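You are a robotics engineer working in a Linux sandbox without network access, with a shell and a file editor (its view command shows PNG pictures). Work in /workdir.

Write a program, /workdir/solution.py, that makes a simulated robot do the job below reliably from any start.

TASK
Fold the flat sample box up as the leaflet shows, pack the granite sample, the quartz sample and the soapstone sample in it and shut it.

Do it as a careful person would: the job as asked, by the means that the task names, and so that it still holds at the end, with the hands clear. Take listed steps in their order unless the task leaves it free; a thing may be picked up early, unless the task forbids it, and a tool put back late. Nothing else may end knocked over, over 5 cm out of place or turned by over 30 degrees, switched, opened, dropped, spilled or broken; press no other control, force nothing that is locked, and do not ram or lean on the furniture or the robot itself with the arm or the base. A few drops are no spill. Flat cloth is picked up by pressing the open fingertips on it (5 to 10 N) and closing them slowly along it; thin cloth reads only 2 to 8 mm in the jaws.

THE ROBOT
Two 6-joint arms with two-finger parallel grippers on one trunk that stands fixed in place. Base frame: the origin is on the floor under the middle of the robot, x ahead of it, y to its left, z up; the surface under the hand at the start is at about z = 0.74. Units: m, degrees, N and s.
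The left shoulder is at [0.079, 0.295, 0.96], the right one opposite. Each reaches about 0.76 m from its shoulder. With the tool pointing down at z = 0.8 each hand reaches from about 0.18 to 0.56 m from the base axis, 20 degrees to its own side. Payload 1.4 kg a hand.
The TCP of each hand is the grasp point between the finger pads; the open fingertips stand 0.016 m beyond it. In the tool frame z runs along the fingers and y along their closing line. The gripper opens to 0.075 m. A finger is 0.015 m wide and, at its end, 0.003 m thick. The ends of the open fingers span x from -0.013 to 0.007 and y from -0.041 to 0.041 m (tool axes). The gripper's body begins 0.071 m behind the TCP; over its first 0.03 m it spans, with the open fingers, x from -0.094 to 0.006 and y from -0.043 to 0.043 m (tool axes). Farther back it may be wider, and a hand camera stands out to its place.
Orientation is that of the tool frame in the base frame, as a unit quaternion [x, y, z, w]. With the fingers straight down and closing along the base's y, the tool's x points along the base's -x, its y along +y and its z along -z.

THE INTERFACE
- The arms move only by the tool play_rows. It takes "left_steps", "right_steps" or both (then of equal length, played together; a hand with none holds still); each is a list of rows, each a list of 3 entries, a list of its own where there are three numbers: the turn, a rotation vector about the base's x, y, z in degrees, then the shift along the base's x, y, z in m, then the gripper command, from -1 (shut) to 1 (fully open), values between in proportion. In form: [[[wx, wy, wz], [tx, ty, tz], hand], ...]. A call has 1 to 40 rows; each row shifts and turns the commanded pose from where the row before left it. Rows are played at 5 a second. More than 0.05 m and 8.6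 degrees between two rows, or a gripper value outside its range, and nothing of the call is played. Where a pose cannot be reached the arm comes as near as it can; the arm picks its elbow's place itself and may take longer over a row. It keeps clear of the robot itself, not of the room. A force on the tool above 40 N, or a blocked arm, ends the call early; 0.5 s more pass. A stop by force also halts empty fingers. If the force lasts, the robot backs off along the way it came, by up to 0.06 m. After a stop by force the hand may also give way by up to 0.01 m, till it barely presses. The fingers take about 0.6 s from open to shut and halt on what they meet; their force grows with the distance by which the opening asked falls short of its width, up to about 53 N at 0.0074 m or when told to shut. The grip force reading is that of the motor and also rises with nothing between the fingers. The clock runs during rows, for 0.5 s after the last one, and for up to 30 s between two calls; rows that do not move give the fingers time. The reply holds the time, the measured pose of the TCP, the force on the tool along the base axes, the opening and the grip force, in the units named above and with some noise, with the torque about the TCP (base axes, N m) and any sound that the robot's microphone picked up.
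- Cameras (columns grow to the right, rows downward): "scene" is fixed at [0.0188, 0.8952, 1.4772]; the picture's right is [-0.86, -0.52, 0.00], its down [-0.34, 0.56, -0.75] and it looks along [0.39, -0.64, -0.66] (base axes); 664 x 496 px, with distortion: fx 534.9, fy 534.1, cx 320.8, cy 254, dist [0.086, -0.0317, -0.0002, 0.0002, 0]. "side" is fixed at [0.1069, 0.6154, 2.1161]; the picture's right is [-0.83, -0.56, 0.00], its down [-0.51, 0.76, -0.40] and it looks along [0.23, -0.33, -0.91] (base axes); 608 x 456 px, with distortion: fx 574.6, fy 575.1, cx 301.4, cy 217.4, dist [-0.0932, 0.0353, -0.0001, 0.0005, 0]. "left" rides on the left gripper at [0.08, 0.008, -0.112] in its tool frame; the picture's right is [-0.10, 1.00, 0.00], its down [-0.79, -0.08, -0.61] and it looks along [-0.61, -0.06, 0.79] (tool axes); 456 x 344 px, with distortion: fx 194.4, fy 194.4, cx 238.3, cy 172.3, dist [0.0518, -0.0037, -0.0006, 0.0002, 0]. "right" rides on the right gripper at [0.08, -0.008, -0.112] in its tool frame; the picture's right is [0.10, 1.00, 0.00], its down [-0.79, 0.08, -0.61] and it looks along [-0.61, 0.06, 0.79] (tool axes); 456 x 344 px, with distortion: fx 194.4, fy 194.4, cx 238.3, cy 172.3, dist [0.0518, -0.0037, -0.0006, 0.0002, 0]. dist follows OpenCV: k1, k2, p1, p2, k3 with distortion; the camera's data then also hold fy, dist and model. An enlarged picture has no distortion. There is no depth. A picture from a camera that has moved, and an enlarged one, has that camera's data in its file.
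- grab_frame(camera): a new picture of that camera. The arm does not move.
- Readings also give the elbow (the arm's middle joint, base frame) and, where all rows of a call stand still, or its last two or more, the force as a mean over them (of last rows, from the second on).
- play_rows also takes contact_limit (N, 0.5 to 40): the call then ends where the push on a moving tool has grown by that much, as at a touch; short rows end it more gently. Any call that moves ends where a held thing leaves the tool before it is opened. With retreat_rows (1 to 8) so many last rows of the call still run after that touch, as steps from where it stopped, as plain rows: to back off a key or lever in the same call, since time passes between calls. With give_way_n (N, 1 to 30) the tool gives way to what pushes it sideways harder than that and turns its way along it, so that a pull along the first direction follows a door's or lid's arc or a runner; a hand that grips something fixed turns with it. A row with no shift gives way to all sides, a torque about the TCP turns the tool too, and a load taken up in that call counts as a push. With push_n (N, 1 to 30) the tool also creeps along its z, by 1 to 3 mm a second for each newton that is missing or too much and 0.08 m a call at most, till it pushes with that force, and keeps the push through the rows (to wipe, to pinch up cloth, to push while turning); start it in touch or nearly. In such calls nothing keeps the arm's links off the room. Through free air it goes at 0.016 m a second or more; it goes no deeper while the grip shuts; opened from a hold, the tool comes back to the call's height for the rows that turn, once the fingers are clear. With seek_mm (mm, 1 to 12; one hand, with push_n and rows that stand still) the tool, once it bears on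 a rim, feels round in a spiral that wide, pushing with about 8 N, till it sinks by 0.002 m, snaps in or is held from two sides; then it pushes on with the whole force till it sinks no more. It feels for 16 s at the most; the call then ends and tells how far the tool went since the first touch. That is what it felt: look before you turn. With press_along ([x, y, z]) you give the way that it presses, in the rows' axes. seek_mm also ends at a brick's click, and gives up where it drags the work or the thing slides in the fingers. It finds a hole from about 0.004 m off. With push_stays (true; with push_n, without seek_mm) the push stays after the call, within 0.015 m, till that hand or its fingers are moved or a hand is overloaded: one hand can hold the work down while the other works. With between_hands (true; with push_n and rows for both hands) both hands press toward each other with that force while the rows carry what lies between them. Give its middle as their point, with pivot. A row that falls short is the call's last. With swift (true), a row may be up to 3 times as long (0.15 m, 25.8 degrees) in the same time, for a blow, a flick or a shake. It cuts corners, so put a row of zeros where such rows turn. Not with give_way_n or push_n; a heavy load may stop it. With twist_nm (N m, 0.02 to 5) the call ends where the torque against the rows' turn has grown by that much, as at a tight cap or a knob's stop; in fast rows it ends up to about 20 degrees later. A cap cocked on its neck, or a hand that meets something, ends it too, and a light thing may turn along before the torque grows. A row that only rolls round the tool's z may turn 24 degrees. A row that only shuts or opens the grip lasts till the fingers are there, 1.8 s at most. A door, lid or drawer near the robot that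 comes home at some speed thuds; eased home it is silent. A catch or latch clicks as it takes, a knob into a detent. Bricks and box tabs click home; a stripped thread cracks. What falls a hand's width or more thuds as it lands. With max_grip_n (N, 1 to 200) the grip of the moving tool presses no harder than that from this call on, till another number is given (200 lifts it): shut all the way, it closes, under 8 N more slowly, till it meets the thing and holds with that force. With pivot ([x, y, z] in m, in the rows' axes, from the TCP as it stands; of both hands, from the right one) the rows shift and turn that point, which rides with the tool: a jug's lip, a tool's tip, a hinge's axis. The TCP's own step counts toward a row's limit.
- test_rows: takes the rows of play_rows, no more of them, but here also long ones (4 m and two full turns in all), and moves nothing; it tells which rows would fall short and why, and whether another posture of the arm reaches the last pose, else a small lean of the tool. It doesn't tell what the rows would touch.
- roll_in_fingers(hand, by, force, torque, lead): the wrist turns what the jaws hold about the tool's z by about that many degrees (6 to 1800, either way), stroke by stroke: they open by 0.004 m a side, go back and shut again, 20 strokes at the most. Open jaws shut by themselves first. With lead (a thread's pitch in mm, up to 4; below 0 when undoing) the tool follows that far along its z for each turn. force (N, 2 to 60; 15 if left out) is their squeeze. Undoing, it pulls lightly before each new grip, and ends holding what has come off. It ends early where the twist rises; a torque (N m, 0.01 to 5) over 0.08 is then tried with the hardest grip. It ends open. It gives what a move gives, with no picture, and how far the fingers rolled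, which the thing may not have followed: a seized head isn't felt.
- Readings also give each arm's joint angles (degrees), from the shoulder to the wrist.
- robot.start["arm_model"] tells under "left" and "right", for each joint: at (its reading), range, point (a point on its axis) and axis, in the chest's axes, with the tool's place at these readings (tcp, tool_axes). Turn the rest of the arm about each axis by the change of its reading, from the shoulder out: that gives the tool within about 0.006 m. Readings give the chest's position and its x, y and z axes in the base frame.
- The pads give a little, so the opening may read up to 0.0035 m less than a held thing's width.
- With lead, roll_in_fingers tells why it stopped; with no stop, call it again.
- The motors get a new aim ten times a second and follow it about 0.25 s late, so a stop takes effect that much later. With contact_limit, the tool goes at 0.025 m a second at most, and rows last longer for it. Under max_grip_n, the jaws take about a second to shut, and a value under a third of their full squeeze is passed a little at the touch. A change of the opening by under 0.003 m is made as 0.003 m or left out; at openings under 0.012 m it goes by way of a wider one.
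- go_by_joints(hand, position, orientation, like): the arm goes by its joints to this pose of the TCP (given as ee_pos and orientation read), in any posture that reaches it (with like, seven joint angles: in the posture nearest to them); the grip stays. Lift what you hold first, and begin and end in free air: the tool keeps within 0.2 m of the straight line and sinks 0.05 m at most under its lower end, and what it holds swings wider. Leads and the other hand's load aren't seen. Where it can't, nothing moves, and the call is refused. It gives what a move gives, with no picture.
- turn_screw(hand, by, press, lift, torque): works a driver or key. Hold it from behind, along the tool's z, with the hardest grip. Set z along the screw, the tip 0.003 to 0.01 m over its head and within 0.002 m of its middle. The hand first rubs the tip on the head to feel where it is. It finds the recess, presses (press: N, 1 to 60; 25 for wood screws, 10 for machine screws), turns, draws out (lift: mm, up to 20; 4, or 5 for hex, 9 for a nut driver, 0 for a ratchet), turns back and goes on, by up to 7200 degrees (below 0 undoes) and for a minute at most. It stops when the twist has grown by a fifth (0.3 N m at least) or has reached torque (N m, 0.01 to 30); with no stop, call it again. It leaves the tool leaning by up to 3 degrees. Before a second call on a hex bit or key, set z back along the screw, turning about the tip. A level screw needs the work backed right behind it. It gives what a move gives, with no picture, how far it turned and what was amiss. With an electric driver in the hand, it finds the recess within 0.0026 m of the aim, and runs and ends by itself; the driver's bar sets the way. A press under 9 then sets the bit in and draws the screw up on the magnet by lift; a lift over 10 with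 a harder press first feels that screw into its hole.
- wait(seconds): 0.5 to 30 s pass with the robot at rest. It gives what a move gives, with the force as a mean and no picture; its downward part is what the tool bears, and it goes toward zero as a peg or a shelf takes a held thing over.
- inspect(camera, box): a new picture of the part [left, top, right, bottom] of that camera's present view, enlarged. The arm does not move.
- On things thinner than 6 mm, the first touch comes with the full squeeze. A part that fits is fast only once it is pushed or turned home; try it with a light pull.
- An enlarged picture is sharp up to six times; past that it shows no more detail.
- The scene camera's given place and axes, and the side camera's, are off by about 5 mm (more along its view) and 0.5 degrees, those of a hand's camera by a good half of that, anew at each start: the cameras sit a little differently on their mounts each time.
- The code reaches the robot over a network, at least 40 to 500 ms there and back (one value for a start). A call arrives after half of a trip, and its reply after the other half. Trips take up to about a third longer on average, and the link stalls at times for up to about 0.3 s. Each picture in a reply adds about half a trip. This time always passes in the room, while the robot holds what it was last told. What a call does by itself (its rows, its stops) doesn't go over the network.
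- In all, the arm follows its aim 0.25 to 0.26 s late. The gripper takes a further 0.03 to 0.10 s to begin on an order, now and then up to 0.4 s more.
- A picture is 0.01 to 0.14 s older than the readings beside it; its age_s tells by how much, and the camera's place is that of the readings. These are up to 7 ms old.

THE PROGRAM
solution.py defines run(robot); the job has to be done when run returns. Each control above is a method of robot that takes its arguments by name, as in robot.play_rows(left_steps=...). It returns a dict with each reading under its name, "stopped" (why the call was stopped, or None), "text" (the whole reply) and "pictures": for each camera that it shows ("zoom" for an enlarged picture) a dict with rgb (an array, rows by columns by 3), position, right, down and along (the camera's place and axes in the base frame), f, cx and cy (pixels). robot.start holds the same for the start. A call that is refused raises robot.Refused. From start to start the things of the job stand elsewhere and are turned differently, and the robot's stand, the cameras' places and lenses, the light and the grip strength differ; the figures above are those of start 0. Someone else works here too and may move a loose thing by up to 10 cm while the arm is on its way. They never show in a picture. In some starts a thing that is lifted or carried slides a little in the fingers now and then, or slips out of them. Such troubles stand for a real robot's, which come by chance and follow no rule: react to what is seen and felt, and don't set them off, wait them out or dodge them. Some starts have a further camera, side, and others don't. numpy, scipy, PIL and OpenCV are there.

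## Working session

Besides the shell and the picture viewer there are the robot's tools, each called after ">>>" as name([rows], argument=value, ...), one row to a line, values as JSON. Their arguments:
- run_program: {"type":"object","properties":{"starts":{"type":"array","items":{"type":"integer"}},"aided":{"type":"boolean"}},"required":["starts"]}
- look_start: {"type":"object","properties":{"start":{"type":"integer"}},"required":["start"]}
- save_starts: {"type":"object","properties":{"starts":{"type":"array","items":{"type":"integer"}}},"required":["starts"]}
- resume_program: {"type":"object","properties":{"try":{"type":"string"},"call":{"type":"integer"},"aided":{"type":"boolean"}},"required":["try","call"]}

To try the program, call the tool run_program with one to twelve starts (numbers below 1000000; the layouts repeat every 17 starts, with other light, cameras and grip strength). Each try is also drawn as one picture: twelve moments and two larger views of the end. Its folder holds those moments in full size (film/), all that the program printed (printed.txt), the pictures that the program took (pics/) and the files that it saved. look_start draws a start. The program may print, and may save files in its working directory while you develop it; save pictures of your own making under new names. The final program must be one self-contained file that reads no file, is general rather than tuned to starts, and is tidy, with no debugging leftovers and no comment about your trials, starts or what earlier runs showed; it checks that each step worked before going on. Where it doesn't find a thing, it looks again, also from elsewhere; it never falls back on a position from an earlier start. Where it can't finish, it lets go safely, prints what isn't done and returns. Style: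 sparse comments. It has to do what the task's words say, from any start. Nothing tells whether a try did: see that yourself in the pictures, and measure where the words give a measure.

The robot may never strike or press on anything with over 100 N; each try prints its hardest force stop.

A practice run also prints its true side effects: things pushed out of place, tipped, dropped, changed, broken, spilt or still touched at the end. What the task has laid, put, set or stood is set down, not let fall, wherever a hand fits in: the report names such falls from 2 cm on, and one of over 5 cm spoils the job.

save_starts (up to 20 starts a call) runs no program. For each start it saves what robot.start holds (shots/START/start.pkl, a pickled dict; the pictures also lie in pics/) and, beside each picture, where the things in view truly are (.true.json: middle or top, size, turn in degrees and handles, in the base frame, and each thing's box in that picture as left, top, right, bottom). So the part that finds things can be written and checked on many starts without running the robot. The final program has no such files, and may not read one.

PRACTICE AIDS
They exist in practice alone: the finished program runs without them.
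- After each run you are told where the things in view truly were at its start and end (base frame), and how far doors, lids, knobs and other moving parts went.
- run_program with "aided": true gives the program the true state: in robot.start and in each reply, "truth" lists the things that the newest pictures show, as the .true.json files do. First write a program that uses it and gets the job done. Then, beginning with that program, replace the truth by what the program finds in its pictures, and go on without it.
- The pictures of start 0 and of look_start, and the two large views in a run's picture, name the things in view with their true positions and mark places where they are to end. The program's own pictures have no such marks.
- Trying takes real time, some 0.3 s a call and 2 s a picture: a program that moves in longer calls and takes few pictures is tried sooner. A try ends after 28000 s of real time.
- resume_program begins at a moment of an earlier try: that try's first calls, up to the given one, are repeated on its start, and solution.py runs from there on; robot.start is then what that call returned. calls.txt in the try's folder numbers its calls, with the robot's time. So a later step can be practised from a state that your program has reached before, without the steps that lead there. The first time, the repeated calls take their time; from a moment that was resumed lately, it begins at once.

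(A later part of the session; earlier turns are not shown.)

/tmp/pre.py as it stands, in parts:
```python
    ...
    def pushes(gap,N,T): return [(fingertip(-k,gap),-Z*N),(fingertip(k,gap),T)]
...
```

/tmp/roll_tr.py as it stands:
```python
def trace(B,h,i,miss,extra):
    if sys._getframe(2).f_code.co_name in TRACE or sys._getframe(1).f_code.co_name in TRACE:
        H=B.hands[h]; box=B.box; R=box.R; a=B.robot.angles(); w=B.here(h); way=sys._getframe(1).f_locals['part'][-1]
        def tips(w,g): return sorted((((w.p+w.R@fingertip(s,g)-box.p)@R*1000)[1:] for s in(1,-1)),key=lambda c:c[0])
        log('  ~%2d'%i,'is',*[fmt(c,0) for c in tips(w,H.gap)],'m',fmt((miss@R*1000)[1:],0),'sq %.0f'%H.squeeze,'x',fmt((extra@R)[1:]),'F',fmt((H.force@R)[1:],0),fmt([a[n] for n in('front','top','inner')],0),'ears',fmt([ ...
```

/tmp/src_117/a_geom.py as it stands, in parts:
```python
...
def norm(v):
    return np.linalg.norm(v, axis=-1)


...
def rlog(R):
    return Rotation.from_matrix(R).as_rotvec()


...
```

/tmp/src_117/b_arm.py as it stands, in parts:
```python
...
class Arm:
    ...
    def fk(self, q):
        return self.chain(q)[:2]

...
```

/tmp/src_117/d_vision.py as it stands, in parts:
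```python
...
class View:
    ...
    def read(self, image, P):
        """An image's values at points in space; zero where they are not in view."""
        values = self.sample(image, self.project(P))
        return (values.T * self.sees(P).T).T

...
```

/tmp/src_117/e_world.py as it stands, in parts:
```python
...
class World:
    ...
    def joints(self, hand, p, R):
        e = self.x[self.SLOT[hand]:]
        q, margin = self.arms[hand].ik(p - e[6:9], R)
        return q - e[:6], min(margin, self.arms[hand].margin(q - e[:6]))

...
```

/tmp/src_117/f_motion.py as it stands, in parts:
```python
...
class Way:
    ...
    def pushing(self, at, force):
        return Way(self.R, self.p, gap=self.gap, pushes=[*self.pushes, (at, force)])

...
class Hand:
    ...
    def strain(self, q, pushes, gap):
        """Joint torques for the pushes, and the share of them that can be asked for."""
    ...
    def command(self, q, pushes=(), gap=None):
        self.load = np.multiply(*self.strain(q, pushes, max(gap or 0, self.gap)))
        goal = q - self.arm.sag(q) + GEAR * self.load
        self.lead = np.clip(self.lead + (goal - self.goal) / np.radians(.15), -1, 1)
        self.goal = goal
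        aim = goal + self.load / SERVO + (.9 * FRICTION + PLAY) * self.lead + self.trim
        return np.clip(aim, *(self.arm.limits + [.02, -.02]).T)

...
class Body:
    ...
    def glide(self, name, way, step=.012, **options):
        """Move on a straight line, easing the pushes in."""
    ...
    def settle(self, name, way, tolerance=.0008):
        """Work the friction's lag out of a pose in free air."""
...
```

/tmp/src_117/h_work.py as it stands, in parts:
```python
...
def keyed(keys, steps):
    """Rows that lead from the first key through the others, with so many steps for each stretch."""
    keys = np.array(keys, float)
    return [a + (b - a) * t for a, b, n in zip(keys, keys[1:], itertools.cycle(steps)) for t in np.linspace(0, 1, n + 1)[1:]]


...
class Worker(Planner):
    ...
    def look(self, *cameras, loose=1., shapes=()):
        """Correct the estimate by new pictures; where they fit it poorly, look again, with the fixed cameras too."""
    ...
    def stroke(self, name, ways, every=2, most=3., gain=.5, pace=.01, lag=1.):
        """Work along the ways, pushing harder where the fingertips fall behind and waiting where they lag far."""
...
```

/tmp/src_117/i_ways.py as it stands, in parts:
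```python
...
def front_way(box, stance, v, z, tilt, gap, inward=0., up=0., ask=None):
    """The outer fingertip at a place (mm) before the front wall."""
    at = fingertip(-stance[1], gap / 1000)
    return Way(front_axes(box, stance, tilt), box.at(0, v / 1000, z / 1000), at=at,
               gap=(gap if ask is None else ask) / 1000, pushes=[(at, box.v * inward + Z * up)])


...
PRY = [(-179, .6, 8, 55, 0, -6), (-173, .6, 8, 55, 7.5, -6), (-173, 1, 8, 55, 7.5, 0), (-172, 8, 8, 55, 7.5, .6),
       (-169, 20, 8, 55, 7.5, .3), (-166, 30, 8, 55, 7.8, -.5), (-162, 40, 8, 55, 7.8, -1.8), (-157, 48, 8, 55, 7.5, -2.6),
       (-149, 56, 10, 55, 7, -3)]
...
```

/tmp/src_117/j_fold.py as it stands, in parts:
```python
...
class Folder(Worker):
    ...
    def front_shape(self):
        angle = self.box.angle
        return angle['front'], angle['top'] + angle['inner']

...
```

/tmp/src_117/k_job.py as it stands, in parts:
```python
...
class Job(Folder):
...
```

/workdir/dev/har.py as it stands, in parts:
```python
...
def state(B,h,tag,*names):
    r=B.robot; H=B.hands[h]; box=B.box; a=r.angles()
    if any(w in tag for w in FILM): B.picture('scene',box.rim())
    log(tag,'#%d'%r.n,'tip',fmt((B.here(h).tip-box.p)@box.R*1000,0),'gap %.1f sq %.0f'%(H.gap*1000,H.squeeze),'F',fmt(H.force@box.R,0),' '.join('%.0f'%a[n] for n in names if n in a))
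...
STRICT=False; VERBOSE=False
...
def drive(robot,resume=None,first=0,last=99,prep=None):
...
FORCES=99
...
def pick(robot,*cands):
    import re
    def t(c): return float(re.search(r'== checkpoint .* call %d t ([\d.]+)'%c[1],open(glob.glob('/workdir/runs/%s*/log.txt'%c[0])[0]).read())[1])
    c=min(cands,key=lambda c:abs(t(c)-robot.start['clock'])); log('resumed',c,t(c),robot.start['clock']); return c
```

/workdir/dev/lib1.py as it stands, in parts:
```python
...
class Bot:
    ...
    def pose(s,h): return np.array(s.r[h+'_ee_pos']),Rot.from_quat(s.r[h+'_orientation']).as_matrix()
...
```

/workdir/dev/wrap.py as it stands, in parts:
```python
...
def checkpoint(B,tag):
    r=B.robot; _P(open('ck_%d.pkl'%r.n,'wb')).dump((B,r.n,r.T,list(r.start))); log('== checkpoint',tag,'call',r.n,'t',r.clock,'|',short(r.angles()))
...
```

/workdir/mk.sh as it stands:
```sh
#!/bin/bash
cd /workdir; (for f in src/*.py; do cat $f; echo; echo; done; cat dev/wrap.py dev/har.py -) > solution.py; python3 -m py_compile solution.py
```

>>> resume_program(try="117_start128776", call=227, aided=true)

```text
start 128776: the program ran to its end; ended at 502 s after 31 calls; force stops 0; side effects: sample box is still touched; sample box inner is still touched; sample box right side is still touched; picture: runs/118_start128776/film.png
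truly, at the start (base frame, m): flat sample box middle [0.413, 0.115, 0.741], turned -102.0 degrees; granite sample middle [0.371, -0.132, 0.764], turned -4.0 degrees; flat sample box inside top [0.415, 0.114, 0.743], turned -102.0 degrees; quartz sample middle [0.449, -0.14, 0.764], turned -9.0 degrees; soapstone sample middle [0.527, -0.147, 0.764], turned -5.0 degrees; flat sample box front wall middle [0.312, 0.136, 0.741], turned to -0.0 degrees (shut 90.0, open 0.0); flat sample box wall top middle [0.288, 0.141, 0.741], turned to -0.0 degrees (shut 90.0, open 0.0); flat sample box inner wall middle [0.264, 0.146, 0.741], turned to 0.0 degrees (shut 90.0, open 0.0); flat sample box right front ear middle [0.286, 0.021, 0.741], turned to -0.0 degrees (shut 90.0, open 0.0); flat sample box left front ear middle [0.335, 0.252, 0.741], turned to -0.0 degrees (shut 90.0, open 0.0); flat sample box right side middle [0.389, -0.001, 0.741], turned to 0.0 degrees (shut 90.0, open 0.0); flat sample box left side middle [0.438, 0.23, 0.741], turned to 0.0 degrees (shut 90.0, open 0.0); flat sample box back wall middle [0.514, 0.093, 0.741], turned to -0.0 degrees (shut 90.0, open 0.0); flat sample box right back ear middle [0.489, -0.022, 0.741], turned to 0.0 degrees (shut 90.0, open 0.0); flat sample box left back ear middle [0.538, 0.209, 0.741], turned to 0.0 degrees (shut 90.0, open 0.0); stone sample board middle [0.449, -0.14, 0.747], turned -6.0 degrees
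truly, at the end (base frame, m): flat sample box middle [0.388, 0.319, 0.741], turned -176.0 degrees; granite sample middle [0.371, -0.132, 0.764], turned -4.0 degrees; flat sample box inside top [0.388, 0.318, 0.743], turned -176.0 degrees; quartz sample middle [0.449, -0.14, 0.764], turned -9.0 degrees; soapstone sample middle [0.527, -0.147, 0.764], turned -5.0 degrees; flat sample box right back ear middle [0.321, 0.235, 0.763], turned to 86.8 degrees (shut 90.0, open 0.0); flat sample box inner wall middle [0.376, 0.469, 0.759], turned to 6.9 degrees (shut 90.0, open 0.0); flat sample box wall top middle [0.378, 0.446, 0.749], turned to 7.8 degrees (shut 90.0, open 0.0); flat sample box front wall middle [0.38, 0.422, 0.745], turned to 9.1 degrees (shut 90.0, open 0.0); flat sample box right side middle [0.291, 0.312, 0.763], turned to 89.4 degrees (shut 90.0, open 0.0); flat sample box back wall middle [0.395, 0.216, 0.742], turned to 0.0 degrees (shut 90.0, open 0.0); flat sample box right front ear middle [0.312, 0.393, 0.763], turned to 87.3 degrees (shut 90.0, open 0.0); flat sample box left front ear middle [0.456, 0.404, 0.768], turned to 88.5 degrees (shut 90.0, open 0.0); flat sample box left back ear middle [0.47, 0.246, 0.768], turned to 87.0 degrees (shut 90.0, open 0.0); flat sample box right lid wing middle [0.295, 0.108, 0.742], turned to 0.0 degrees (shut 90.0, open 0.0); flat sample box lid middle [0.403, 0.119, 0.742], turned to -0.0 degrees (shut 90.0, open 0.0)
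truly, parts that move: flat sample box front wall turns from 90 (shut) to 0 (open) degrees: -0 at the start, -0 to 9.1 on the way, 9.1 at the end; flat sample box wall top turns from 90 (shut) to 0 (open) degrees: -0 at the start, -0 to 7.8 on the way, 7.8 at the end; flat sample box inner wall turns from 90 (shut) to 0 (open) degrees: 0 at the start, 0 to 6.9 on the way, 6.9 at the end; flat sample box right front ear turns from 90 (shut) to 0 (open) degrees: -0 at the start, -18.7 to 154.6 on the way, 87.3 at the end; flat sample box left front ear turns from 90 (shut) to 0 (open) degrees: -0 at the start, -22 to 157.5 on the way, 88.5 at the end; flat sample box right side turns from 90 (shut) to 0 (open) degrees: 0 at the start, 0 to 144.7 on the way, 89.4 at the end; flat sample box left side turns from 90 (shut) to 0 (open) degrees: 0 at the start, 0 to 144.1 on the way, 78 at the end; flat sample box back wall turns from 90 (shut) to 0 (open) degrees: -0 at the start, -0 to 0.6 on the way, 0 at the end
STRICT
```

```bash
cd /workdir; cat runs/118_start128776/log.txt | cut -c1-220
```

```text
resumed ('117_start128776', 227) 454.8 455.2
front (10, -1) ('right', 0.045, 44, 1) 0.82
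  propped #235 tip [70 37 19] gap 54.1 sq 0 F [4 4 18] 78 89
== checkpoint before lift call 237 t 479.9 | left=78 lfe=88 lbe=87 right=89 rfe=87 rbe=87
  ~ 0 is [-181 3] [-127 11] m [2 -2] sq 0 x [0.0 0.0] F [-0 10] [0 -0 -0] ears [88 87 78 89] box -2
  ~ 1 is [-181 3] [-127 11] m [2 -2] sq 0 x [0.0 0.0] F [0 10] [0 -0 -0] ears [88 87 78 89] box -2
  ~ 2 is [-181 3] [-127 11] m [2 -2] sq 0 x [0.0 0.0] F [-0 10] [0 -0 -0] ears [88 87 78 89] box -2
  ~ 3 is [-182 3] [-127 10] m [5 -2] sq 1 x [0.0 0.0] F [-2 9] [0 -0 -0] ears [88 87 78 90] box -2
  ~ 4 is [-183 4] [-128 11] m [7 -3] sq 3 x [0.0 0.0] F [-7 6] [0 -0 -0] ears [88 87 78 90] box -2
  ~ 5 is [-177 4] [-122 12] m [4 -4] sq 2 x [0.0 0.0] F [-7 5] [0 -0 -0] ears [88 87 78 90] box -2
  ~ 6 is [-177 4] [-122 12] m [3 -3] sq 4 x [0.0 0.0] F [-9 3] [0 -0 -0] ears [88 87 78 89] box -2
  ~ 7 is [-176 3] [-121 11] m [3 -2] sq 4 x [0.0 0.0] F [-9 0] [0 -0 -0] ears [88 87 78 89] box -2
  ~ 8 is [-176 2] [-121 10] m [3 -1] sq 4 x [0.0 0.0] F [-9 -1] [0 -0 -0] ears [88 87 78 89] box -2
  ~ 9 is [-176 3] [-121 11] m [3 1] sq 4 x [0.0 0.0] F [-9 -2] [1 -0 -0] ears [88 87 78 89] box -2
  ~10 is [-176 9] [-121 17] m [4 -1] sq 4 x [0.0 0.0] F [-9 -3] [3 1 1] ears [88 87 78 89] box -2
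  ~11 is [-175 16] [-120 23] m [4 -2] sq 4 x [0.0 0.0] F [-9 -2] [5 4 3] ears [88 87 78 89] box -2
  ~12 is [-173 22] [-118 30] m [4 -2] sq 4 x [0.0 0.0] F [-9 -1] [8 6 5] ears [88 87 78 89] box -2
  ~13 is [-172 27] [-117 35] m [4 -2] sq 4 x [0.0 0.0] F [-8 -0] [9 8 7] ears [88 87 78 89] box -2
  lifted #258 tip [1 -144 31] gap 55.7 sq 4 F [1 -8 -0] 9 8 7
end front=9 top=8 inner=7 left=78 lfe=88 lbe=87 right=89 rfe=87 rbe=87
```

```bash
cd /workdir; (cat /tmp/roll_tr.py; cat <<'E'
SAVE=False; FORCES=36; STRICT=True; TRACE={'lift_front'}
def lift_front(self, stance):
    for keys in PRY, :
        tilt = keys[0][2]
        self.glide('left', front_way(self.box, stance, -188, 25, tilt, 55))
        self.look('left')
        box = self.box
        self.settle('left', front_way(box, stance, -181, 4, tilt, 55), .001)
        self.stroke('left', [front_way(box, stance, *key) for key in keys[:1] * 3 + keyed(keys, (3, 3, 2, 2, 2, 3, 3))][:15],
                    every=3, gain=0, pace=.008)
        state(self, 'left', '  lifted', 'front', 'top', 'inner')
    raise SystemExit
def prep(B):
    lift_front(B,(10,-1))
def run(robot):
    try: drive(robot,('118_start128776',237),3,3,prep)
    except SystemExit: pass
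E
) | ./mk.sh
```

```text
(no output)
```

>>> resume_program(try="118_start128776", call=237, aided=true)

```text
start 128776: the program ran to its end; ended at 496 s after 12 calls; force stops 0; side effects: sample box is still touched; sample box inner is still touched; sample box right side is still touched; picture: runs/119_start128776/film.png
truly, at the start (base frame, m): flat sample box middle [0.413, 0.115, 0.741], turned -102.0 degrees; granite sample middle [0.371, -0.132, 0.764], turned -4.0 degrees; flat sample box inside top [0.415, 0.114, 0.743], turned -102.0 degrees; quartz sample middle [0.449, -0.14, 0.764], turned -9.0 degrees; soapstone sample middle [0.527, -0.147, 0.764], turned -5.0 degrees; flat sample box front wall middle [0.312, 0.136, 0.741], turned to -0.0 degrees (shut 90.0, open 0.0); flat sample box wall top middle [0.288, 0.141, 0.741], turned to -0.0 degrees (shut 90.0, open 0.0); flat sample box inner wall middle [0.264, 0.146, 0.741], turned to 0.0 degrees (shut 90.0, open 0.0); flat sample box right front ear middle [0.286, 0.021, 0.741], turned to -0.0 degrees (shut 90.0, open 0.0); flat sample box left front ear middle [0.335, 0.252, 0.741], turned to -0.0 degrees (shut 90.0, open 0.0); flat sample box right side middle [0.389, -0.001, 0.741], turned to 0.0 degrees (shut 90.0, open 0.0); flat sample box left side middle [0.438, 0.23, 0.741], turned to 0.0 degrees (shut 90.0, open 0.0); flat sample box back wall middle [0.514, 0.093, 0.741], turned to -0.0 degrees (shut 90.0, open 0.0); flat sample box right back ear middle [0.489, -0.022, 0.741], turned to 0.0 degrees (shut 90.0, open 0.0); flat sample box left back ear middle [0.538, 0.209, 0.741], turned to 0.0 degrees (shut 90.0, open 0.0); stone sample board middle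 [0.449, -0.14, 0.747], turned -6.0 degrees
truly, at the end (base frame, m): flat sample box middle [0.387, 0.319, 0.741], turned -176.0 degrees; granite sample middle [0.371, -0.132, 0.764], turned -4.0 degrees; flat sample box inside top [0.388, 0.317, 0.743], turned -176.0 degrees; quartz sample middle [0.449, -0.14, 0.764], turned -9.0 degrees; soapstone sample middle [0.527, -0.147, 0.764], turned -5.0 degrees; flat sample box right back ear middle [0.321, 0.234, 0.763], turned to 86.8 degrees (shut 90.0, open 0.0); flat sample box inner wall middle [0.376, 0.467, 0.762], turned to 8.5 degrees (shut 90.0, open 0.0); flat sample box wall top middle [0.378, 0.446, 0.751], turned to 9.5 degrees (shut 90.0, open 0.0); flat sample box front wall middle [0.38, 0.422, 0.746], turned to 11.0 degrees (shut 90.0, open 0.0); flat sample box right side middle [0.291, 0.312, 0.763], turned to 89.6 degrees (shut 90.0, open 0.0); flat sample box back wall middle [0.395, 0.216, 0.742], turned to 0.0 degrees (shut 90.0, open 0.0); flat sample box right front ear middle [0.312, 0.393, 0.763], turned to 87.3 degrees (shut 90.0, open 0.0); flat sample box left front ear middle [0.456, 0.403, 0.768], turned to 88.5 degrees (shut 90.0, open 0.0); flat sample box left back ear middle [0.47, 0.245, 0.768], turned to 87.0 degrees (shut 90.0, open 0.0); flat sample box right lid wing middle [0.295, 0.107, 0.742], turned to 0.0 degrees (shut 90.0, open 0.0); flat sample box lid middle [0.403, 0.118, 0.742], turned to -0.0 degrees (shut 90.0, open 0.0)
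truly, parts that move: flat sample box front wall turns from 90 (shut) to 0 (open) degrees: -0 at the start, -0 to 11 on the way, 11 at the end; flat sample box wall top turns from 90 (shut) to 0 (open) degrees: -0 at the start, -0 to 9.5 on the way, 9.5 at the end; flat sample box inner wall turns from 90 (shut) to 0 (open) degrees: 0 at the start, 0 to 8.5 on the way, 8.5 at the end; flat sample box right front ear turns from 90 (shut) to 0 (open) degrees: -0 at the start, -0 to 87.3 on the way, 87.3 at the end; flat sample box left front ear turns from 90 (shut) to 0 (open) degrees: -0 at the start, -0 to 88.5 on the way, 88.5 at the end; flat sample box right side turns from 90 (shut) to 0 (open) degrees: 0 at the start, 0 to 89.7 on the way, 89.6 at the end; flat sample box left side turns from 90 (shut) to 0 (open) degrees: 0 at the start, 0 to 78 on the way, 78 at the end; flat sample box back wall turns from 90 (shut) to 0 (open) degrees: -0 at the start, -0 to -0 on the way, 0 at the end
```

```bash
cd /workdir; ./lg
```

```text
#### 119_start128776
  ~ 0 is [-182 3] [-128 11] m [3 -2] sq 0 x [0.0 0.0] F [-0 10] [0 -0 -0] ears [88 87 78 89] box -2
  ~ 3 is [-176 4] [-121 12] m [3 -4] sq 3 x [0.0 0.0] F [-9 6] [0 -0 -0] ears [88 87 78 90] box -2
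  ~ 6 is [-176 2] [-120 10] m [2 -1] sq 4 x [0.0 0.0] F [-9 -1] [0 -0 -0] ears [88 87 78 90] box -2
  ~ 9 is [-174 16] [-119 24] m [4 -2] sq 4 x [0.0 0.0] F [-9 -1] [6 4 3] ears [88 87 78 90] box -2
  ~12 is [-169 33] [-114 40] m [3 -3] sq 4 x [0.0 0.0] F [-9 0] [11 10 8] ears [88 87 78 90] box -2
  lifted #249 tip [-0 -142 36] gap 55.7 sq 4 F [3 -9 0] 11 10 8
```

```bash
cd /workdir; (cat /tmp/roll_tr.py; cat <<'E'
SAVE=False; FORCES=36; STRICT=True; TRACE={'lift_front'}
_lf=Job.lift_front
def lift_front(self, stance):
    checkpoint(self,'before lift')
    _lf(self,stance)
    if self.front_shape()[0]>15: raise SystemExit
Job.lift_front=lift_front
def run(robot): drive(robot,pick(robot,('117_start106691',223),('117_start128776',227),('117_start73091',240)),3,3)
E
) | ./mk.sh
```

```text
(no output)
```

>>> resume_program(try="117_start106691", call=223, aided=true)

```text
start 106691: the program ran to its end; ended at 571 s after 60 calls; force stops 0; side effects: sample box is still touched; sample box right side is still touched; picture: runs/120_start106691/film.png
truly, at the start (base frame, m): flat sample box middle [0.44, 0.229, 0.741], turned -119.0 degrees; granite sample middle [0.399, -0.015, 0.764], turned -107.0 degrees; flat sample box inside top [0.442, 0.228, 0.743], turned -119.0 degrees; quartz sample middle [0.374, -0.088, 0.764], turned -112.0 degrees; soapstone sample middle [0.349, -0.162, 0.764], turned -108.0 degrees; flat sample box right front ear middle [0.291, 0.176, 0.741], turned to -0.0 degrees (shut 90.0, open 0.0); flat sample box front wall middle [0.35, 0.279, 0.741], turned to -0.0 degrees (shut 90.0, open 0.0); flat sample box wall top middle [0.328, 0.291, 0.741], turned to -0.0 degrees (shut 90.0, open 0.0); flat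 sample box inner wall middle [0.307, 0.302, 0.741], turned to 0.0 degrees (shut 90.0, open 0.0); flat sample box right side middle [0.384, 0.126, 0.741], turned to 0.0 degrees (shut 90.0, open 0.0); stone sample board middle [0.374, -0.088, 0.747], turned -109.0 degrees; flat sample box left front ear middle [0.405, 0.383, 0.741], turned to -0.0 degrees (shut 90.0, open 0.0); flat sample box right back ear middle [0.474, 0.077, 0.741], turned to 0.0 degrees (shut 90.0, open 0.0); flat sample box left side middle [0.497, 0.333, 0.741], turned to 0.0 degrees (shut 90.0, open 0.0); flat sample box back wall middle [0.531, 0.18, 0.741], turned to -0.0 degrees (shut 90.0, open 0.0); flat sample box left back ear middle [0.587, 0.284, 0.741], turned to 0.0 degrees (shut 90.0, open 0.0)
truly, at the end (base frame, m): flat sample box middle [0.387, 0.365, 0.741], turned -180.0 degrees; granite sample middle [0.399, -0.015, 0.764], turned -107.0 degrees; flat sample box inside top [0.387, 0.363, 0.743], turned -180.0 degrees; quartz sample middle [0.374, -0.088, 0.764], turned -112.0 degrees; soapstone sample middle [0.349, -0.162, 0.764], turned -108.0 degrees; flat sample box right back ear middle [0.314, 0.286, 0.764], turned to 90.2 degrees (shut 90.0, open 0.0); flat sample box right front ear middle [0.316, 0.444, 0.765], turned to 87.0 degrees (shut 90.0, open 0.0); flat sample box right side middle [0.289, 0.364, 0.763], turned to 86.7 degrees (shut 90.0, open 0.0); flat sample box front wall middle [0.386, 0.468, 0.742], turned to 0.4 degrees (shut 90.0, open 0.0); flat sample box back wall middle [0.388, 0.262, 0.742], turned to 0.0 degrees (shut 90.0, open 0.0); flat sample box wall top middle [0.386, 0.493, 0.742], turned to -0.3 degrees (shut 90.0, open 0.0); flat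 sample box inner wall middle [0.386, 0.518, 0.742], turned to -0.1 degrees (shut 90.0, open 0.0); flat sample box left front ear middle [0.462, 0.444, 0.769], turned to 88.6 degrees (shut 90.0, open 0.0); flat sample box right lid wing middle [0.28, 0.16, 0.742], turned to 0.0 degrees (shut 90.0, open 0.0); flat sample box left back ear middle [0.465, 0.287, 0.768], turned to 89.3 degrees (shut 90.0, open 0.0); flat sample box lid middle [0.388, 0.164, 0.742], turned to 0.0 degrees (shut 90.0, open 0.0)
truly, parts that move: flat sample box right front ear turns from 90 (shut) to 0 (open) degrees: -0 at the start, -15.2 to 152.8 on the way, 87 at the end; flat sample box front wall turns from 90 (shut) to 0 (open) degrees: -0 at the start, -0 to 10.6 on the way, 0.4 at the end; flat sample box wall top turns from 90 (shut) to 0 (open) degrees: -0 at the start, -0.3 to 8.6 on the way, -0.3 at the end; flat sample box inner wall turns from 90 (shut) to 0 (open) degrees: 0 at the start, -0.1 to 7.6 on the way, -0.1 at the end; flat sample box right side turns from 90 (shut) to 0 (open) degrees: 0 at the start, 0 to 141.7 on the way, 86.7 at the end; flat sample box left front ear turns from 90 (shut) to 0 (open) degrees: -0 at the start, -23.4 to 157.1 on the way, 88.6 at the end; flat sample box right back ear turns from 90 (shut) to 0 (open) degrees: 0 at the start, -15.2 to 159.9 on the way, 90.2 at the end; flat sample box left side turns from 90 (shut) to 0 (open) degrees: 0 at the start, 0 to 144.6 on the way, 76.6 at the end
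STRICT
```

```bash
cd /workdir; ./lg
```

```text
#### 120_start106691
resumed ('117_start106691', 223) 470.0 470.6
front (15, -1) ('right', 0.055, 44, 1) 0.52
  look #226 ri 0.65  [-6 7 -1]   OFF right=-6
   settle #227 prop_wall [-2.9 -4.1 -7.9]
  propped #232 tip [73 45 18] gap 55.8 sq 3 F [2 1 15] 77 92
== checkpoint before lift call 234 t 497.4 | left=77 lfe=89 lbe=89 right=92 rfe=87 rbe=90
  ~ 0 is [-183 5] [-128 12] m [4 -4] sq 0 x [0.0 0.0] F [-1 9] [0 -0 -0] ears [89 87 77 92] box 3
  ~ 3 is [-177 6] [-122 13] m [4 -5] sq 3 x [0.0 0.0] F [-10 7] [0 -0 -0] ears [89 87 77 92] box 3
  ~ 6 is [-175 4] [-120 12] m [2 -3] sq 4 x [0.0 0.0] F [-7 -0] [0 -0 -0] ears [89 87 77 92] box 3
  ~ 9 is [-174 16] [-119 23] m [4 -2] sq 4 x [0.0 0.0] F [-8 -3] [4 3 2] ears [89 87 77 92] box 3
  ~12 is [-170 33] [-115 41] m [4 -3] sq 4 x [0.0 0.0] F [-8 -0] [11 9 8] ears [89 87 77 92] box 3
  ~15 is [-109 38] [-57 55] m [-52 -2] sq 0 x [0.0 0.0] F [-2 0] [0 -0 -0] ears [89 87 77 92] box 3
  ~18 is [-98 37] [-47 56] m [-57 5] sq 0 x [0.0 0.0] F [-3 -3] [0 -0 -0] ears [89 87 77 92] box 2
  ~21 is [-94 46] [-43 66] m [-54 5] sq 0 x [0.0 0.0] F [-1 -1] [0 -0 -0] ears [89 87 77 92] box 2
  lifted #249 tip [22 -68 56] gap 54.8 sq 0 F [1 -1 -1] 0 -0 -0
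  ~ 0 is [-182 4] [-128 15] m [3 -3] sq 0 x [0.0 0.0] F [-2 7] [0 -0 -0] ears [89 87 77 92] box 3
  ~ 3 is [-175 5] [-121 16] m [2 -4] sq 2 x [0.0 0.0] F [-8 2] [0 -0 -0] ears [89 87 77 92] box 3
  ~ 6 is [-174 4] [-120 16] m [1 -3] sq 3 x [0.0 0.0] F [-7 -0] [0 -0 -0] ears [89 87 77 92] box 3
  ~ 9 is [-171 19] [-118 33] m [1 -4] sq 2 x [0.0 0.0] F [-4 -0] [6 4 3] ears [89 87 77 92] box 3
  ~12 is [-129 42] [-81 68] m [-29 -7] sq 0 x [0.0 0.0] F [2 -1] [0 -0 0] ears [89 87 77 92] box 3
  ~15 is [-116 58] [-68 85] m [-29 -5] sq 0 x [0.0 0.0] F [-0 -2] [0 -0 0] ears [89 87 77 92] box 3
  ~18 is [-104 70] [-56 96] m [-26 -6] sq 0 x [0.0 0.0] F [-3 -1] [0 -0 0] ears [89 87 77 92] box 3
  lifted #264 tip [5 -80 83] gap 54.8 sq 0 F [-3 -3 -1] 0 -0 0
== checkpoint before lift call 268 t 546.1 | left=77 lfe=89 lbe=89 right=92 rfe=87 rbe=90
  ~ 0 is [-183 4] [-129 11] m [4 -3] sq 0 x [0.0 0.0] F [-1 10] [0 -0 0] ears [89 87 77 92] box 2
  ~ 3 is [-177 6] [-122 13] m [4 -5] sq 4 x [0.0 0.0] F [-10 7] [0 -0 0] ears [89 87 77 92] box 2
  ~ 6 is [-175 5] [-120 12] m [2 -3] sq 4 x [0.0 0.0] F [-8 -1] [0 -0 0] ears [89 87 77 92] box 2
  ~ 9 is [-174 16] [-119 24] m [4 -2] sq 4 x [0.0 0.0] F [-8 -2] [5 3 2] ears [89 87 77 92] box 2
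  ~12 is [-170 31] [-115 38] m [4 -1] sq 4 x [0.0 0.0] F [-9 -1] [10 8 8] ears [89 87 77 92] box 2
  ~15 is [-109 35] [-57 52] m [-52 0] sq 0 x [0.0 0.0] F [-1 -1] [0 -0 -0] ears [89 87 77 92] box 2
  ~18 is [-99 38] [-47 57] m [-57 4] sq 0 x [0.0 0.0] F [-5 -2] [0 -0 -0] ears [89 87 77 92] box 2
   #283 play_rows STOP stopped in row 4 (right hand): the arm was blocked (hand on something outside) {}
    F #283 work stroke ask [-0 7 3] read [0 1 0] off [-24 -53 -5] q [-34 31 107 43 66 -34] l lag 0mm 0deg q[0 0 0 0 0 0]
    F #283 work stroke ask [0 -5 17] read [-4 -9 2] off [-4 1 -1] q [66 74 43 16 72 -14] r lag 0mm 0deg q[0 0 0 0 0 0]
TROUBLE the left hand met too much resistance
   at #283 left=77 lfe=89 lbe=89 right=87 rfe=87 rbe=90
end left=77 lfe=89 lbe=89 right=87 rfe=87 rbe=90
```

```bash
cd /workdir; sed -n 50,135p src/b_arm.py; cat > /tmp/t1.py <<'E'
exec(open('/workdir/dev/off.py').read())
B=load('/workdir/runs/120_start106691/ck_234.pkl')[0]
name,pin=B.hold; H=B.hands[name]
print(np.degrees(H.q),np.degrees(H.aim-H.q),np.degrees(H.trim),H.lead, np.degrees(H.arm.limits).T)
for f in (0,2,3.5,5.25,7):
    way=pin.pushing(pin.pushes[0][0],B.box.v*-f)
    q,m=B.world.joints(name,way.p,way.R)
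    load,share=H.strain(q,way.pushes,way.gap)
    import copy; h=copy.deepcopy(H); aim=h.command(q,way.pushes,way.gap)
    p,R=H.arm.fk(aim)
    print(f,share,np.degrees(q).round(0),np.degrees(aim-H.q).round(1),norm(p-H.pose[0]),np.degrees(norm(rlog(R@H.pose[1].T))))
E
python3 /tmp/t1.py; grep -h "bend .* 0->" runs/117_*/log.txt | awk '{print $2,$3,$4,$NF}' | sort | awk '{printf "%s; ",$0}'
```

```text
class Arm:
    """Base turn, three pitch joints, wrist yaw and roll."""
    HOME = np.radians([0, 0, 90, 0, 90, 0])

    def __init__(self, start, hand):
        model = start['arm_model'][hand]
        self.joints = [i for i, a in enumerate(model['axis']) if norm(a) > .5]
        chest, origin = np.array(start['chest axes']).T, np.array(start['chest position'])
        self.limits = np.radians(model['range'])[self.joints]
        self.zero = np.radians(model['at'])[self.joints]
        self.points = np.array(model['point'])[self.joints] @ chest.T + origin
        self.axes = unit(np.array(model['axis'])[self.joints]) @ chest.T
        self.p0, self.R0 = chest @ model['tcp'] + origin, chest @ np.array(model['tool_axes']).T
        p, R, P, A = self.chain(self.HOME)
        p[1] = P[:, 1] = P[0, 1]
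        self.zero, self.p0, self.R0, self.points, self.axes = self.HOME, p, np.round(R), P, np.round(A)
        self.wrist = self.R0.T @ (np.array([P[4, 0], P[0, 1], P[3, 2]]) - p)
        fore = P[3] - P[2]
        self.lengths = P[2, 2] - P[1, 2], norm(fore), P[4, 0] - P[3, 0]
        self.kink = np.arctan2(fore[2], fore[0])

    def chain(self, q):
        R, t, P, A = np.eye(3), np.zeros(3), [], []
        for p, a, d in zip(self.points, self.axes, q - self.zero):
            P.append(R @ p + t)
            A.append(R @ a)
            Q = rexp(a * d)
            t, R = R @ (p - Q @ p) + t, R @ Q
        return R @ self.p0 + t, R @ self.R0, np.array(P), np.array(A)

    def fk(self, q):
        return self.chain(q)[:2]

    def ik(self, p, R):
        """Joint angles and the margin (degrees) to the nearest limit, negative when out of reach."""
        l1, l2, l3 = self.lengths
        W, z = p + R @ self.wrist, R[:, 2]
        d = W - self.points[0]
        r = unit([d[0], d[1], 0])
        yaw = np.arcsin(np.clip(z[1] * r[0] - z[0] * r[1], -1, 1))
        pitch = (np.arctan2(-z[2], z @ r) + np.pi / 2) % (2 * np.pi) - np.pi / 2
        a = d @ r - (self.points[1, 0] - self.points[0, 0]) - l3 * np.cos(pitch)
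        b = W[2] - self.points[1, 2] + l3 * np.sin(pitch)
        c = (a * a + b * b - l1 * l1 - l2 * l2) / (2 * l1 * l2)
        elbow = np.arccos(np.clip(c, -1, 1))
        q2 = np.arctan2(a, b) - np.arctan2(l2 * np.sin(elbow), l1 + l2 * np.cos(elbow))
        q3 = elbow + self.kink
        n = r * np.sin(pitch) + Z * np.cos(pitch)
        roll = np.arctan2(n @ R[:, 1], -n @ R[:, 0])
        q = np.array([np.arctan2(r[1], r[0]) * self.axes[0, 2], q2, q3, pitch - q2 - q3 + np.pi / 2,
                      np.pi / 2 + yaw * self.axes[4, 2], roll * self.axes[5, 0]])
        return q, self.margin(q) if c < 1 else min(self.margin(q), 100 * (.92 - c))

    def margin(self, q):
        return np.degrees(min((q - self.limits[:, 0]).min(), (self.limits[:, 1] - q).min(), (q[2] - self.kink - .25) / 2))

    def torque(self, q, pushes):
        """Joint torques for forces that the tool puts on the world, each at a point of the tool."""
        p, R, P, A = self.chain(q)
        return sum(((np.cross(p + R @ at - P, force) * A).sum(1) for at, force in pushes), np.zeros(6))

    def sag(self, q):
        p, R, P, A = self.chain(q)
        W = p + R @ self.wrist
        centres = np.array([P[0], (P[1] + P[2]) / 2, (P[2] + P[3]) / 2, (P[3] + P[4]) / 2, W, W + R @ [.01, 0, .07]])
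        weights = np.array([0, 6, 10, 4.5, 4, 7.5])
        moments = np.cumsum((centres * weights[:, None])[::-1], 0)[::-1] - P * np.cumsum(weights[::-1])[::-1, None]
        return GEAR * (moments[:, 0] * A[:, 1] - moments[:, 1] * A[:, 0])

    def link_blocks(self, q):
        p, R, P, A = self.chain(q)
        W = p + R @ self.wrist
        blocks = []
        for a, b, across, r in ((P[1], P[2], A[1], .045), (P[2], P[3], A[1], .042), (P[3], P[4], A[1], .036),
                                (W, W + A[4] * .09, A[1], .034)):
            e = frame(b - a, across)
            blocks.append(np.vstack([c + grid((-r, r), (-r, r), [0]) @ e.T for c in (a, b)]))
        return blocks

    def link_balls(self, q):
        p, R, P, A = self.chain(q)
        W, base = p + R @ self.wrist, np.r_[P[0, :2], .9]
        links = ((base, P[1], .06, 2), (P[1], P[2], .05, 6), (P[2], P[3], .045, 6), (P[3], P[4], .04, 3),
                 (W, W + A[4] * .07, .038, 3))
        return (np.vstack([np.linspace(a, b, n) for a, b, _, n in links]),
                np.concatenate([np.full(n, r) for _, _, r, n in links]))
[ 65.6592  74.5424  42.7958  17.4865  71.6391 -13.6264] [-0.8385  6.6604  4.1531 10.0681  1.0742  0.8095] [-0.2584 -0.0449  0.3088 -0.1009 -0.2481 -0.2021] [-1.  1. -1.  1. -1. -1.] [[-148.  -88.    2.  -88.    2. -118.]
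 [ 173.  118.  175.   88.  178.  118.]]
0 0.7199999999999998 [ 66.  76.  44.  16.  73. -14.] [-0.7  6.8  3.9 10.2  1.2  0.9] 0.14169201578071222 21.243783952921707
2 0.7599999999999998 [ 66.  76.  44.  16.  73. -14.] [-0.3  6.9  3.8  9.   0.5  0.8] 0.13783335823975643 19.93982549554854
3.5 0.8399999999999999 [ 66.  76.  44.  16.  73. -14.] [0.2 7.4 3.9 8.5 0.1 0.8] 0.14269215732331678 20.047117621614163
5.25 0.8799999999999999 [ 66.  76.  44.  16.  73. -14.] [ 0.7  7.5  3.8  6.7 -0.6  0.7] 0.13730672966715188 18.239457268028442
7 0.96 [ 66.  76.  44.  16.  73. -14.] [ 1.3  7.9  3.8  5.1 -1.3  0.6] 0.1374104355464735 17.129330912088648
flap 0->18 #551 18; flap 0->36 #546 36; flap 0->36 #567 36; flap 0->36 #572 35; flap 0->36 #578 34; flap 0->36 #590 35; flap 0->36 #655 37; flap 0->36 #664 37; flap 0->36 #781 36; flap 0->36 #821 36; flap 0->36 #835 35; flap 0->9 #550 8; left 0->27 #124 8; left 0->36 #103 36; left 0->36 #119 9; left 0->36 #43 37; left 0->36 #43 37; left 0->36 #43 38; left 0->36 #44 38; left 0->36 #44 38; left 0->36 #44 38; left 0->36 #44 38; left 0->36 #46 37; left 0->36 #46 37; left wing 0->18 0; left wing 0->18 2; left wing 0->27 3; left wing 0->36 10; left wing 0->36 34; left wing 0->36 36; left wing 0->36 36; left wing 0->36 36; left wing 0->36 37; left wing 0->36 37; left wing 0->36 39; right 0->36 #101 36; right 0->36 #102 13; right 0->36 #102 37; right 0->36 #102 37; right 0->36 #105 11; right 0->36 #105 37; right 0->36 #106 36; right 0->36 #107 38; right 0->36 #109 36; right 0->36 #44 37; right 0->36 #46 10; right 0->36 #46 38; right wing 0->27 4; right wing 0->27 4; right wing 0->36 34; right wing 0->36 35; right wing 0->36 35; right wing 0->36 36; right wing 0->36 36; right wing 0->36 36; right wing 0->36 36; right wing 0->36 9; right wing 0->9 7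; 
```

```bash
cd /workdir; grep -B32 -A3 -E "TROUBLE" runs/117_start107629/log.txt | cut -c1-170; echo; grep -B36 -A3 -E "TROUBLE" runs/117_start80220/log.txt | cut -c1-170
```

```text
  stone granite 0.65 err [-9 1] -1 true [54 7 13] 0
berth quartz 0.58 (1, -20)
  stone quartz 0.79 err [1 -2] -1 true [-18 451 24] 0
  support 9.2 #452 tip [-31 453 19] gap 65.8 sq 0 F [0 0 2] 
  down #458 tip [-53 13 8] gap 41.5 sq 57 F [-0 -0 3] 
  stone quartz 0.78 err [-8 1] -0 true [-60 -4 13] 0
berth soapstone 0.86 (1, 0)
  stone soapstone 0.80 err [1 2] -0 true [-17 372 24] 0
  support 8.6 #473 tip [-15 371 16] gap 65.5 sq 0 F [-2 0 4] 
  down #479 tip [0 6 6] gap 41.8 sq 57 F [-2 1 6] 
  stone soapstone 0.79 err [10 -0] -0 true [-7 13 13] 0
== checkpoint 4 pack the samples (965s) call 486 t 829.1 | front=89 top=94 inner=85 left=90 lfe=90 lbe=88 right=90 rfe=90 rbe=90
bench [0.383 0.366 -180.000] 0.65 cost 0.25 
crease left wing left (0, 0, 1) 1.00
   touch [-3.3 2.6 3.9]
  bend left wing 0->18 #500 tip [-86 208 12] gap 46.4 sq 0 F [-5 0 23] 0
   touch [-2.7 2.3 3.9]
  bend left wing 2->20 #516 tip [-87 208 12] gap 48.1 sq 0 F [-4 -2 23] 0
   touch [1.1 1.5 3.2]
  bend left wing 2->20 #531 tip [-85 207 12] gap 50.2 sq 0 F [-5 0 20] 0
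   touch [-1.7 2.0 3.4]
  bend left wing 2->20 #545 tip [-87 207 12] gap 47.8 sq 0 F [-3 -0 22] 0
   touch [-2.5 1.8 3.3]
  bend left wing 2->20 #560 tip [-87 207 12] gap 43.5 sq 0 F [-4 -1 23] 0
   touch [-0.3 2.9 3.2]
  bend left wing 2->20 #575 tip [-89 208 13] gap 55.1 sq 0 F [-3 -0 21] 0
   touch [-0.4 0.7 3.3]
  bend left wing 2->20 #590 tip [-81 206 11] gap 35.4 sq 0 F [-3 -2 23] 0
   touch [-1.3 0.4 3.3]
  bend left wing 2->20 #604 tip [-87 206 12] gap 47.6 sq 0 F [-4 -1 23] 0
   touch [0.6 -0.4 3.2]
  bend left wing 2->20 #620 tip [-85 204 12] gap 48.4 sq 0 F [-4 -1 24] 1
TROUBLE the left wing does not stay folded
   at #624 front=89 top=94 inner=85 left=90 lfe=90 lbe=88 right=90 rfe=90 rbe=90
  look #659 rileleleleleleririscsi 0.64  [-8 1 1] 1/1 sc 150 150 [0] OFF right=6
  stone granite 0.72 err [-8 1] 1 true [53 7 13] 0

   touch [2.1 -2.2 1.6]
  bend right 31->92 #69 tip [90 -22 22] gap 47.2 sq 0 F [7 0 22] 90
   touch [2.9 -4.6 1.9]
  bend right 40->146 #85 tip [77 -26 14] gap 14.9 sq 7 F [6 -0 23] 142
bench [0.383 0.318 -176.000] 0.65 cost 0.00 
drag left ('right', 0, 0, -1) 33 33 [-0.060 -0.148 -146.965]
crease left left (0, 0, 1) 0.86
   touch [-3.7 4.6 3.7]
  bend left 0->36 #119 tip [-88 4 11] gap 16.6 sq 0 F [-4 1 16] 9
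   touch [0.0 -0.3 2.7]
  bend left 6->33 #134 tip [-108 -1 18] gap 65.0 sq 10 F [-8 -1 21] 39
   touch [-1.1 1.8 1.4]
  bend left 13->72 #145 tip [-94 3 24] gap 50.2 sq 0 F [-5 0 15] 58
   touch [-2.5 1.2 2.3]
   #159 play_rows STOP stopped in row 19 (left hand): the force on the tool passed its limit at 40 N (the readings are from after the stop); the commanded pose is now the
    F #159 bend crease ask [6 0 22] read [2 -1 1] off [12 1 -9] q [4 34 115 15 92 -81] l lag 0mm 0deg q[0 0 0 0 0 0]
  bend left 24->24 #159 tip [-101 0 10] gap 54.5 sq 0 F [-2 1 1] 28
   settle #167 straddle [-9.4 1.1 -3.4]
   touch [-5.6 0.5 2.2]
  bend left 24->83 #173 tip [-98 2 24] gap 47.6 sq 0 F [-6 -2 16] 68
   settle #181 straddle [-8.5 0.7 -3.3]
   touch [-2.8 0.9 1.5]
  bend left 30->90 #187 tip [-93 3 20] gap 45.5 sq 0 F [-5 -1 19] 80
  look #194 le 0.19 NO [-3 -3 0]   OFF left=21
  look #198 lescsi 0.31  [-4 -2 0]   OFF left=21
   touch [-1.0 -0.7 2.9]
  bend left 37->156 #205 tip [-78 0 9] gap 10.6 sq 0 F [-5 -2 20] 16
  look #209 lesc 0.81  [-2 -3 0] 13/16 sc 1 61 [16] 
   settle #213 straddle [-11.5 -0.9 0.0]
   touch [-3.2 0.7 2.9]
  bend left 13->72 #218 tip [-103 2 23] gap 49.9 sq 0 F [-8 -1 17] 14
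  look #222 lesc 0.83  [-3 -3 1] 12/14 sc 48 90 [12] 
   settle #226 straddle [-11.2 -1.7 -0.6]
   touch [-3.4 -0.2 3.1]
  bend left 12->70 #232 tip [-103 -0 24] gap 51.4 sq 0 F [-6 -1 17] 14
  look #236 lesc 0.83  [-2 -3 0] 11/14 sc 46 92 [12] 
TROUBLE the left does not stay folded
   at #236 left=14 right=77 rfe=-3 rbe=-3
   relax #241 left [3.2 2.2 -4.2 2.2 3.0 3.6]
  look #271 rileleleleleleririscsi 0.75  [-3 -3 0] 9/14 sc 418 423 [12] OFF right=-6
```

```bash
cd /workdir; for r in runs/117_*; do echo $r; grep -E "^crease|touch|bend " $r/log.txt | awk '/^crease/{c=$0; next} /touch/{t=$0; next} /bend .* 0->|bend .* [1-8]->/{print c, t, $0}' | sed 's/  */ /g; s/crease //' | cut -c1-170; done | grep -vE " 3[3-9]$"
```

```text
runs/117_start106691
runs/117_start107629
right left (0, 0, -1) 1.00 touch [4.8 3.9 4.3] bend right 0->36 #105 tip [112 6 19] gap 48.1 sq 0 F [7 -1 17] 11
left wing left (0, 0, 1) 1.00 touch [-3.3 2.6 3.9] bend left wing 0->18 #500 tip [-86 208 12] gap 46.4 sq 0 F [-5 0 23] 0
left wing left (0, 0, 1) 1.00 touch [-2.7 2.3 3.9] bend left wing 2->20 #516 tip [-87 208 12] gap 48.1 sq 0 F [-4 -2 23] 0
left wing left (0, 0, 1) 1.00 touch [1.1 1.5 3.2] bend left wing 2->20 #531 tip [-85 207 12] gap 50.2 sq 0 F [-5 0 20] 0
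left wing left (0, 0, 1) 1.00 touch [-1.7 2.0 3.4] bend left wing 2->20 #545 tip [-87 207 12] gap 47.8 sq 0 F [-3 -0 22] 0
left wing left (0, 0, 1) 1.00 touch [-2.5 1.8 3.3] bend left wing 2->20 #560 tip [-87 207 12] gap 43.5 sq 0 F [-4 -1 23] 0
left wing left (0, 0, 1) 1.00 touch [-0.3 2.9 3.2] bend left wing 2->20 #575 tip [-89 208 13] gap 55.1 sq 0 F [-3 -0 21] 0
left wing left (0, 0, 1) 1.00 touch [-0.4 0.7 3.3] bend left wing 2->20 #590 tip [-81 206 11] gap 35.4 sq 0 F [-3 -2 23] 0
left wing left (0, 0, 1) 1.00 touch [-1.3 0.4 3.3] bend left wing 2->20 #604 tip [-87 206 12] gap 47.6 sq 0 F [-4 -1 23] 0
left wing left (0, 0, 1) 1.00 touch [0.6 -0.4 3.2] bend left wing 2->20 #620 tip [-85 204 12] gap 48.4 sq 0 F [-4 -1 24] 1
right wing left (0.025, 0, -1) 0.64 touch [-2.7 4.2 2.7] bend right wing 0->27 #767 tip [82 183 11] gap 47.0 sq 0 F [9 -1 22] 4
right wing left (0.025, 0, -1) 0.64 touch [0.1 1.0 2.9] bend right wing 5->32 #784 tip [94 181 13] gap 63.5 sq 15 F [10 -1 24] 29
runs/117_start124432
left wing left (0, 0, 1) 1.00 touch [0.5 2.6 1.7] bend left wing 0->36 #490 tip [-78 209 12] gap 36.9 sq 0 F [-5 0 21] 10
runs/117_start128776
left wing left (0, 0, 1) 1.00 touch [0.2 2.4 3.1] bend left wing 0->18 #685 tip [-87 207 13] gap 54.1 sq 0 F [-4 -1 21] 2
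right wing left (0, 16, -1) 0.68 touch [-0.7 -1.0 2.9] bend right wing 0->36 #754 tip [80 210 13] gap 34.5 sq 0 F [5 -0 19] 9
runs/117_start148719
right wing left (0, 0, -1) 0.69 touch [2.6 0.7 1.6] bend right wing 0->9 #507 tip [93 205 6] gap 63.3 sq 14 F [9 -2 25] 7
runs/117_start150695
flap left (0, 0, -1) 0.97 touch [-4.8 4.0 2.1] bend flap 0->9 #550 tip [-5 281 7] gap 64.7 sq 14 F [-3 9 21] 8
runs/117_start67342
right left (0, 0, -1) 1.00 touch [1.2 0.3 5.0] bend right 0->36 #102 tip [96 3 17] gap 36.0 sq 0 F [4 -0 20] 13
runs/117_start73091
runs/117_start73895
flap left (0.025, 0, -1) 0.93 touch [-5.9 2.6 2.3] bend flap 0->18 #551 tip [19 281 11] gap 64.3 sq 9 F [-1 9 21] 18
runs/117_start76273
right left (0, 0, 1) 1.00 touch [2.6 -2.7 1.9] bend right 0->36 #46 tip [103 -6 16] gap 45.6 sq 0 F [9 -0 18] 10
left left (0, 0, 1) 0.94 touch [0.0 -1.4 0.5] bend left 0->27 #124 tip [-102 -0 14] gap 55.9 sq 0 F [-7 -0 21] 8
left wing left (0, 0, 1) 1.00 touch [0.6 3.2 1.2] bend left wing 0->27 #522 tip [-79 209 11] gap 40.2 sq 0 F [-7 3 20] 3
left wing left (0, 0, 1) 1.00 touch [2.0 1.5 0.8] bend left wing 3->39 #540 tip [-92 208 18] gap 65.6 sq 9 F [-9 0 21] 41
right wing left (0, 0, -1) 0.82 touch [-3.1 2.7 1.8] bend right wing 0->27 #590 tip [78 207 9] gap 42.1 sq 0 F [2 -1 21] 4
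right wing left (0, 0, -1) 0.82 touch [0.2 2.0 1.9] bend right wing 5->32 #605 tip [93 206 13] gap 63.2 sq 12 F [8 0 26] 30
runs/117_start80220
left left (0, 0, 1) 0.86 touch [-3.7 4.6 3.7] bend left 0->36 #119 tip [-88 4 11] gap 16.6 sq 0 F [-4 1 16] 9
runs/117_start84432
```

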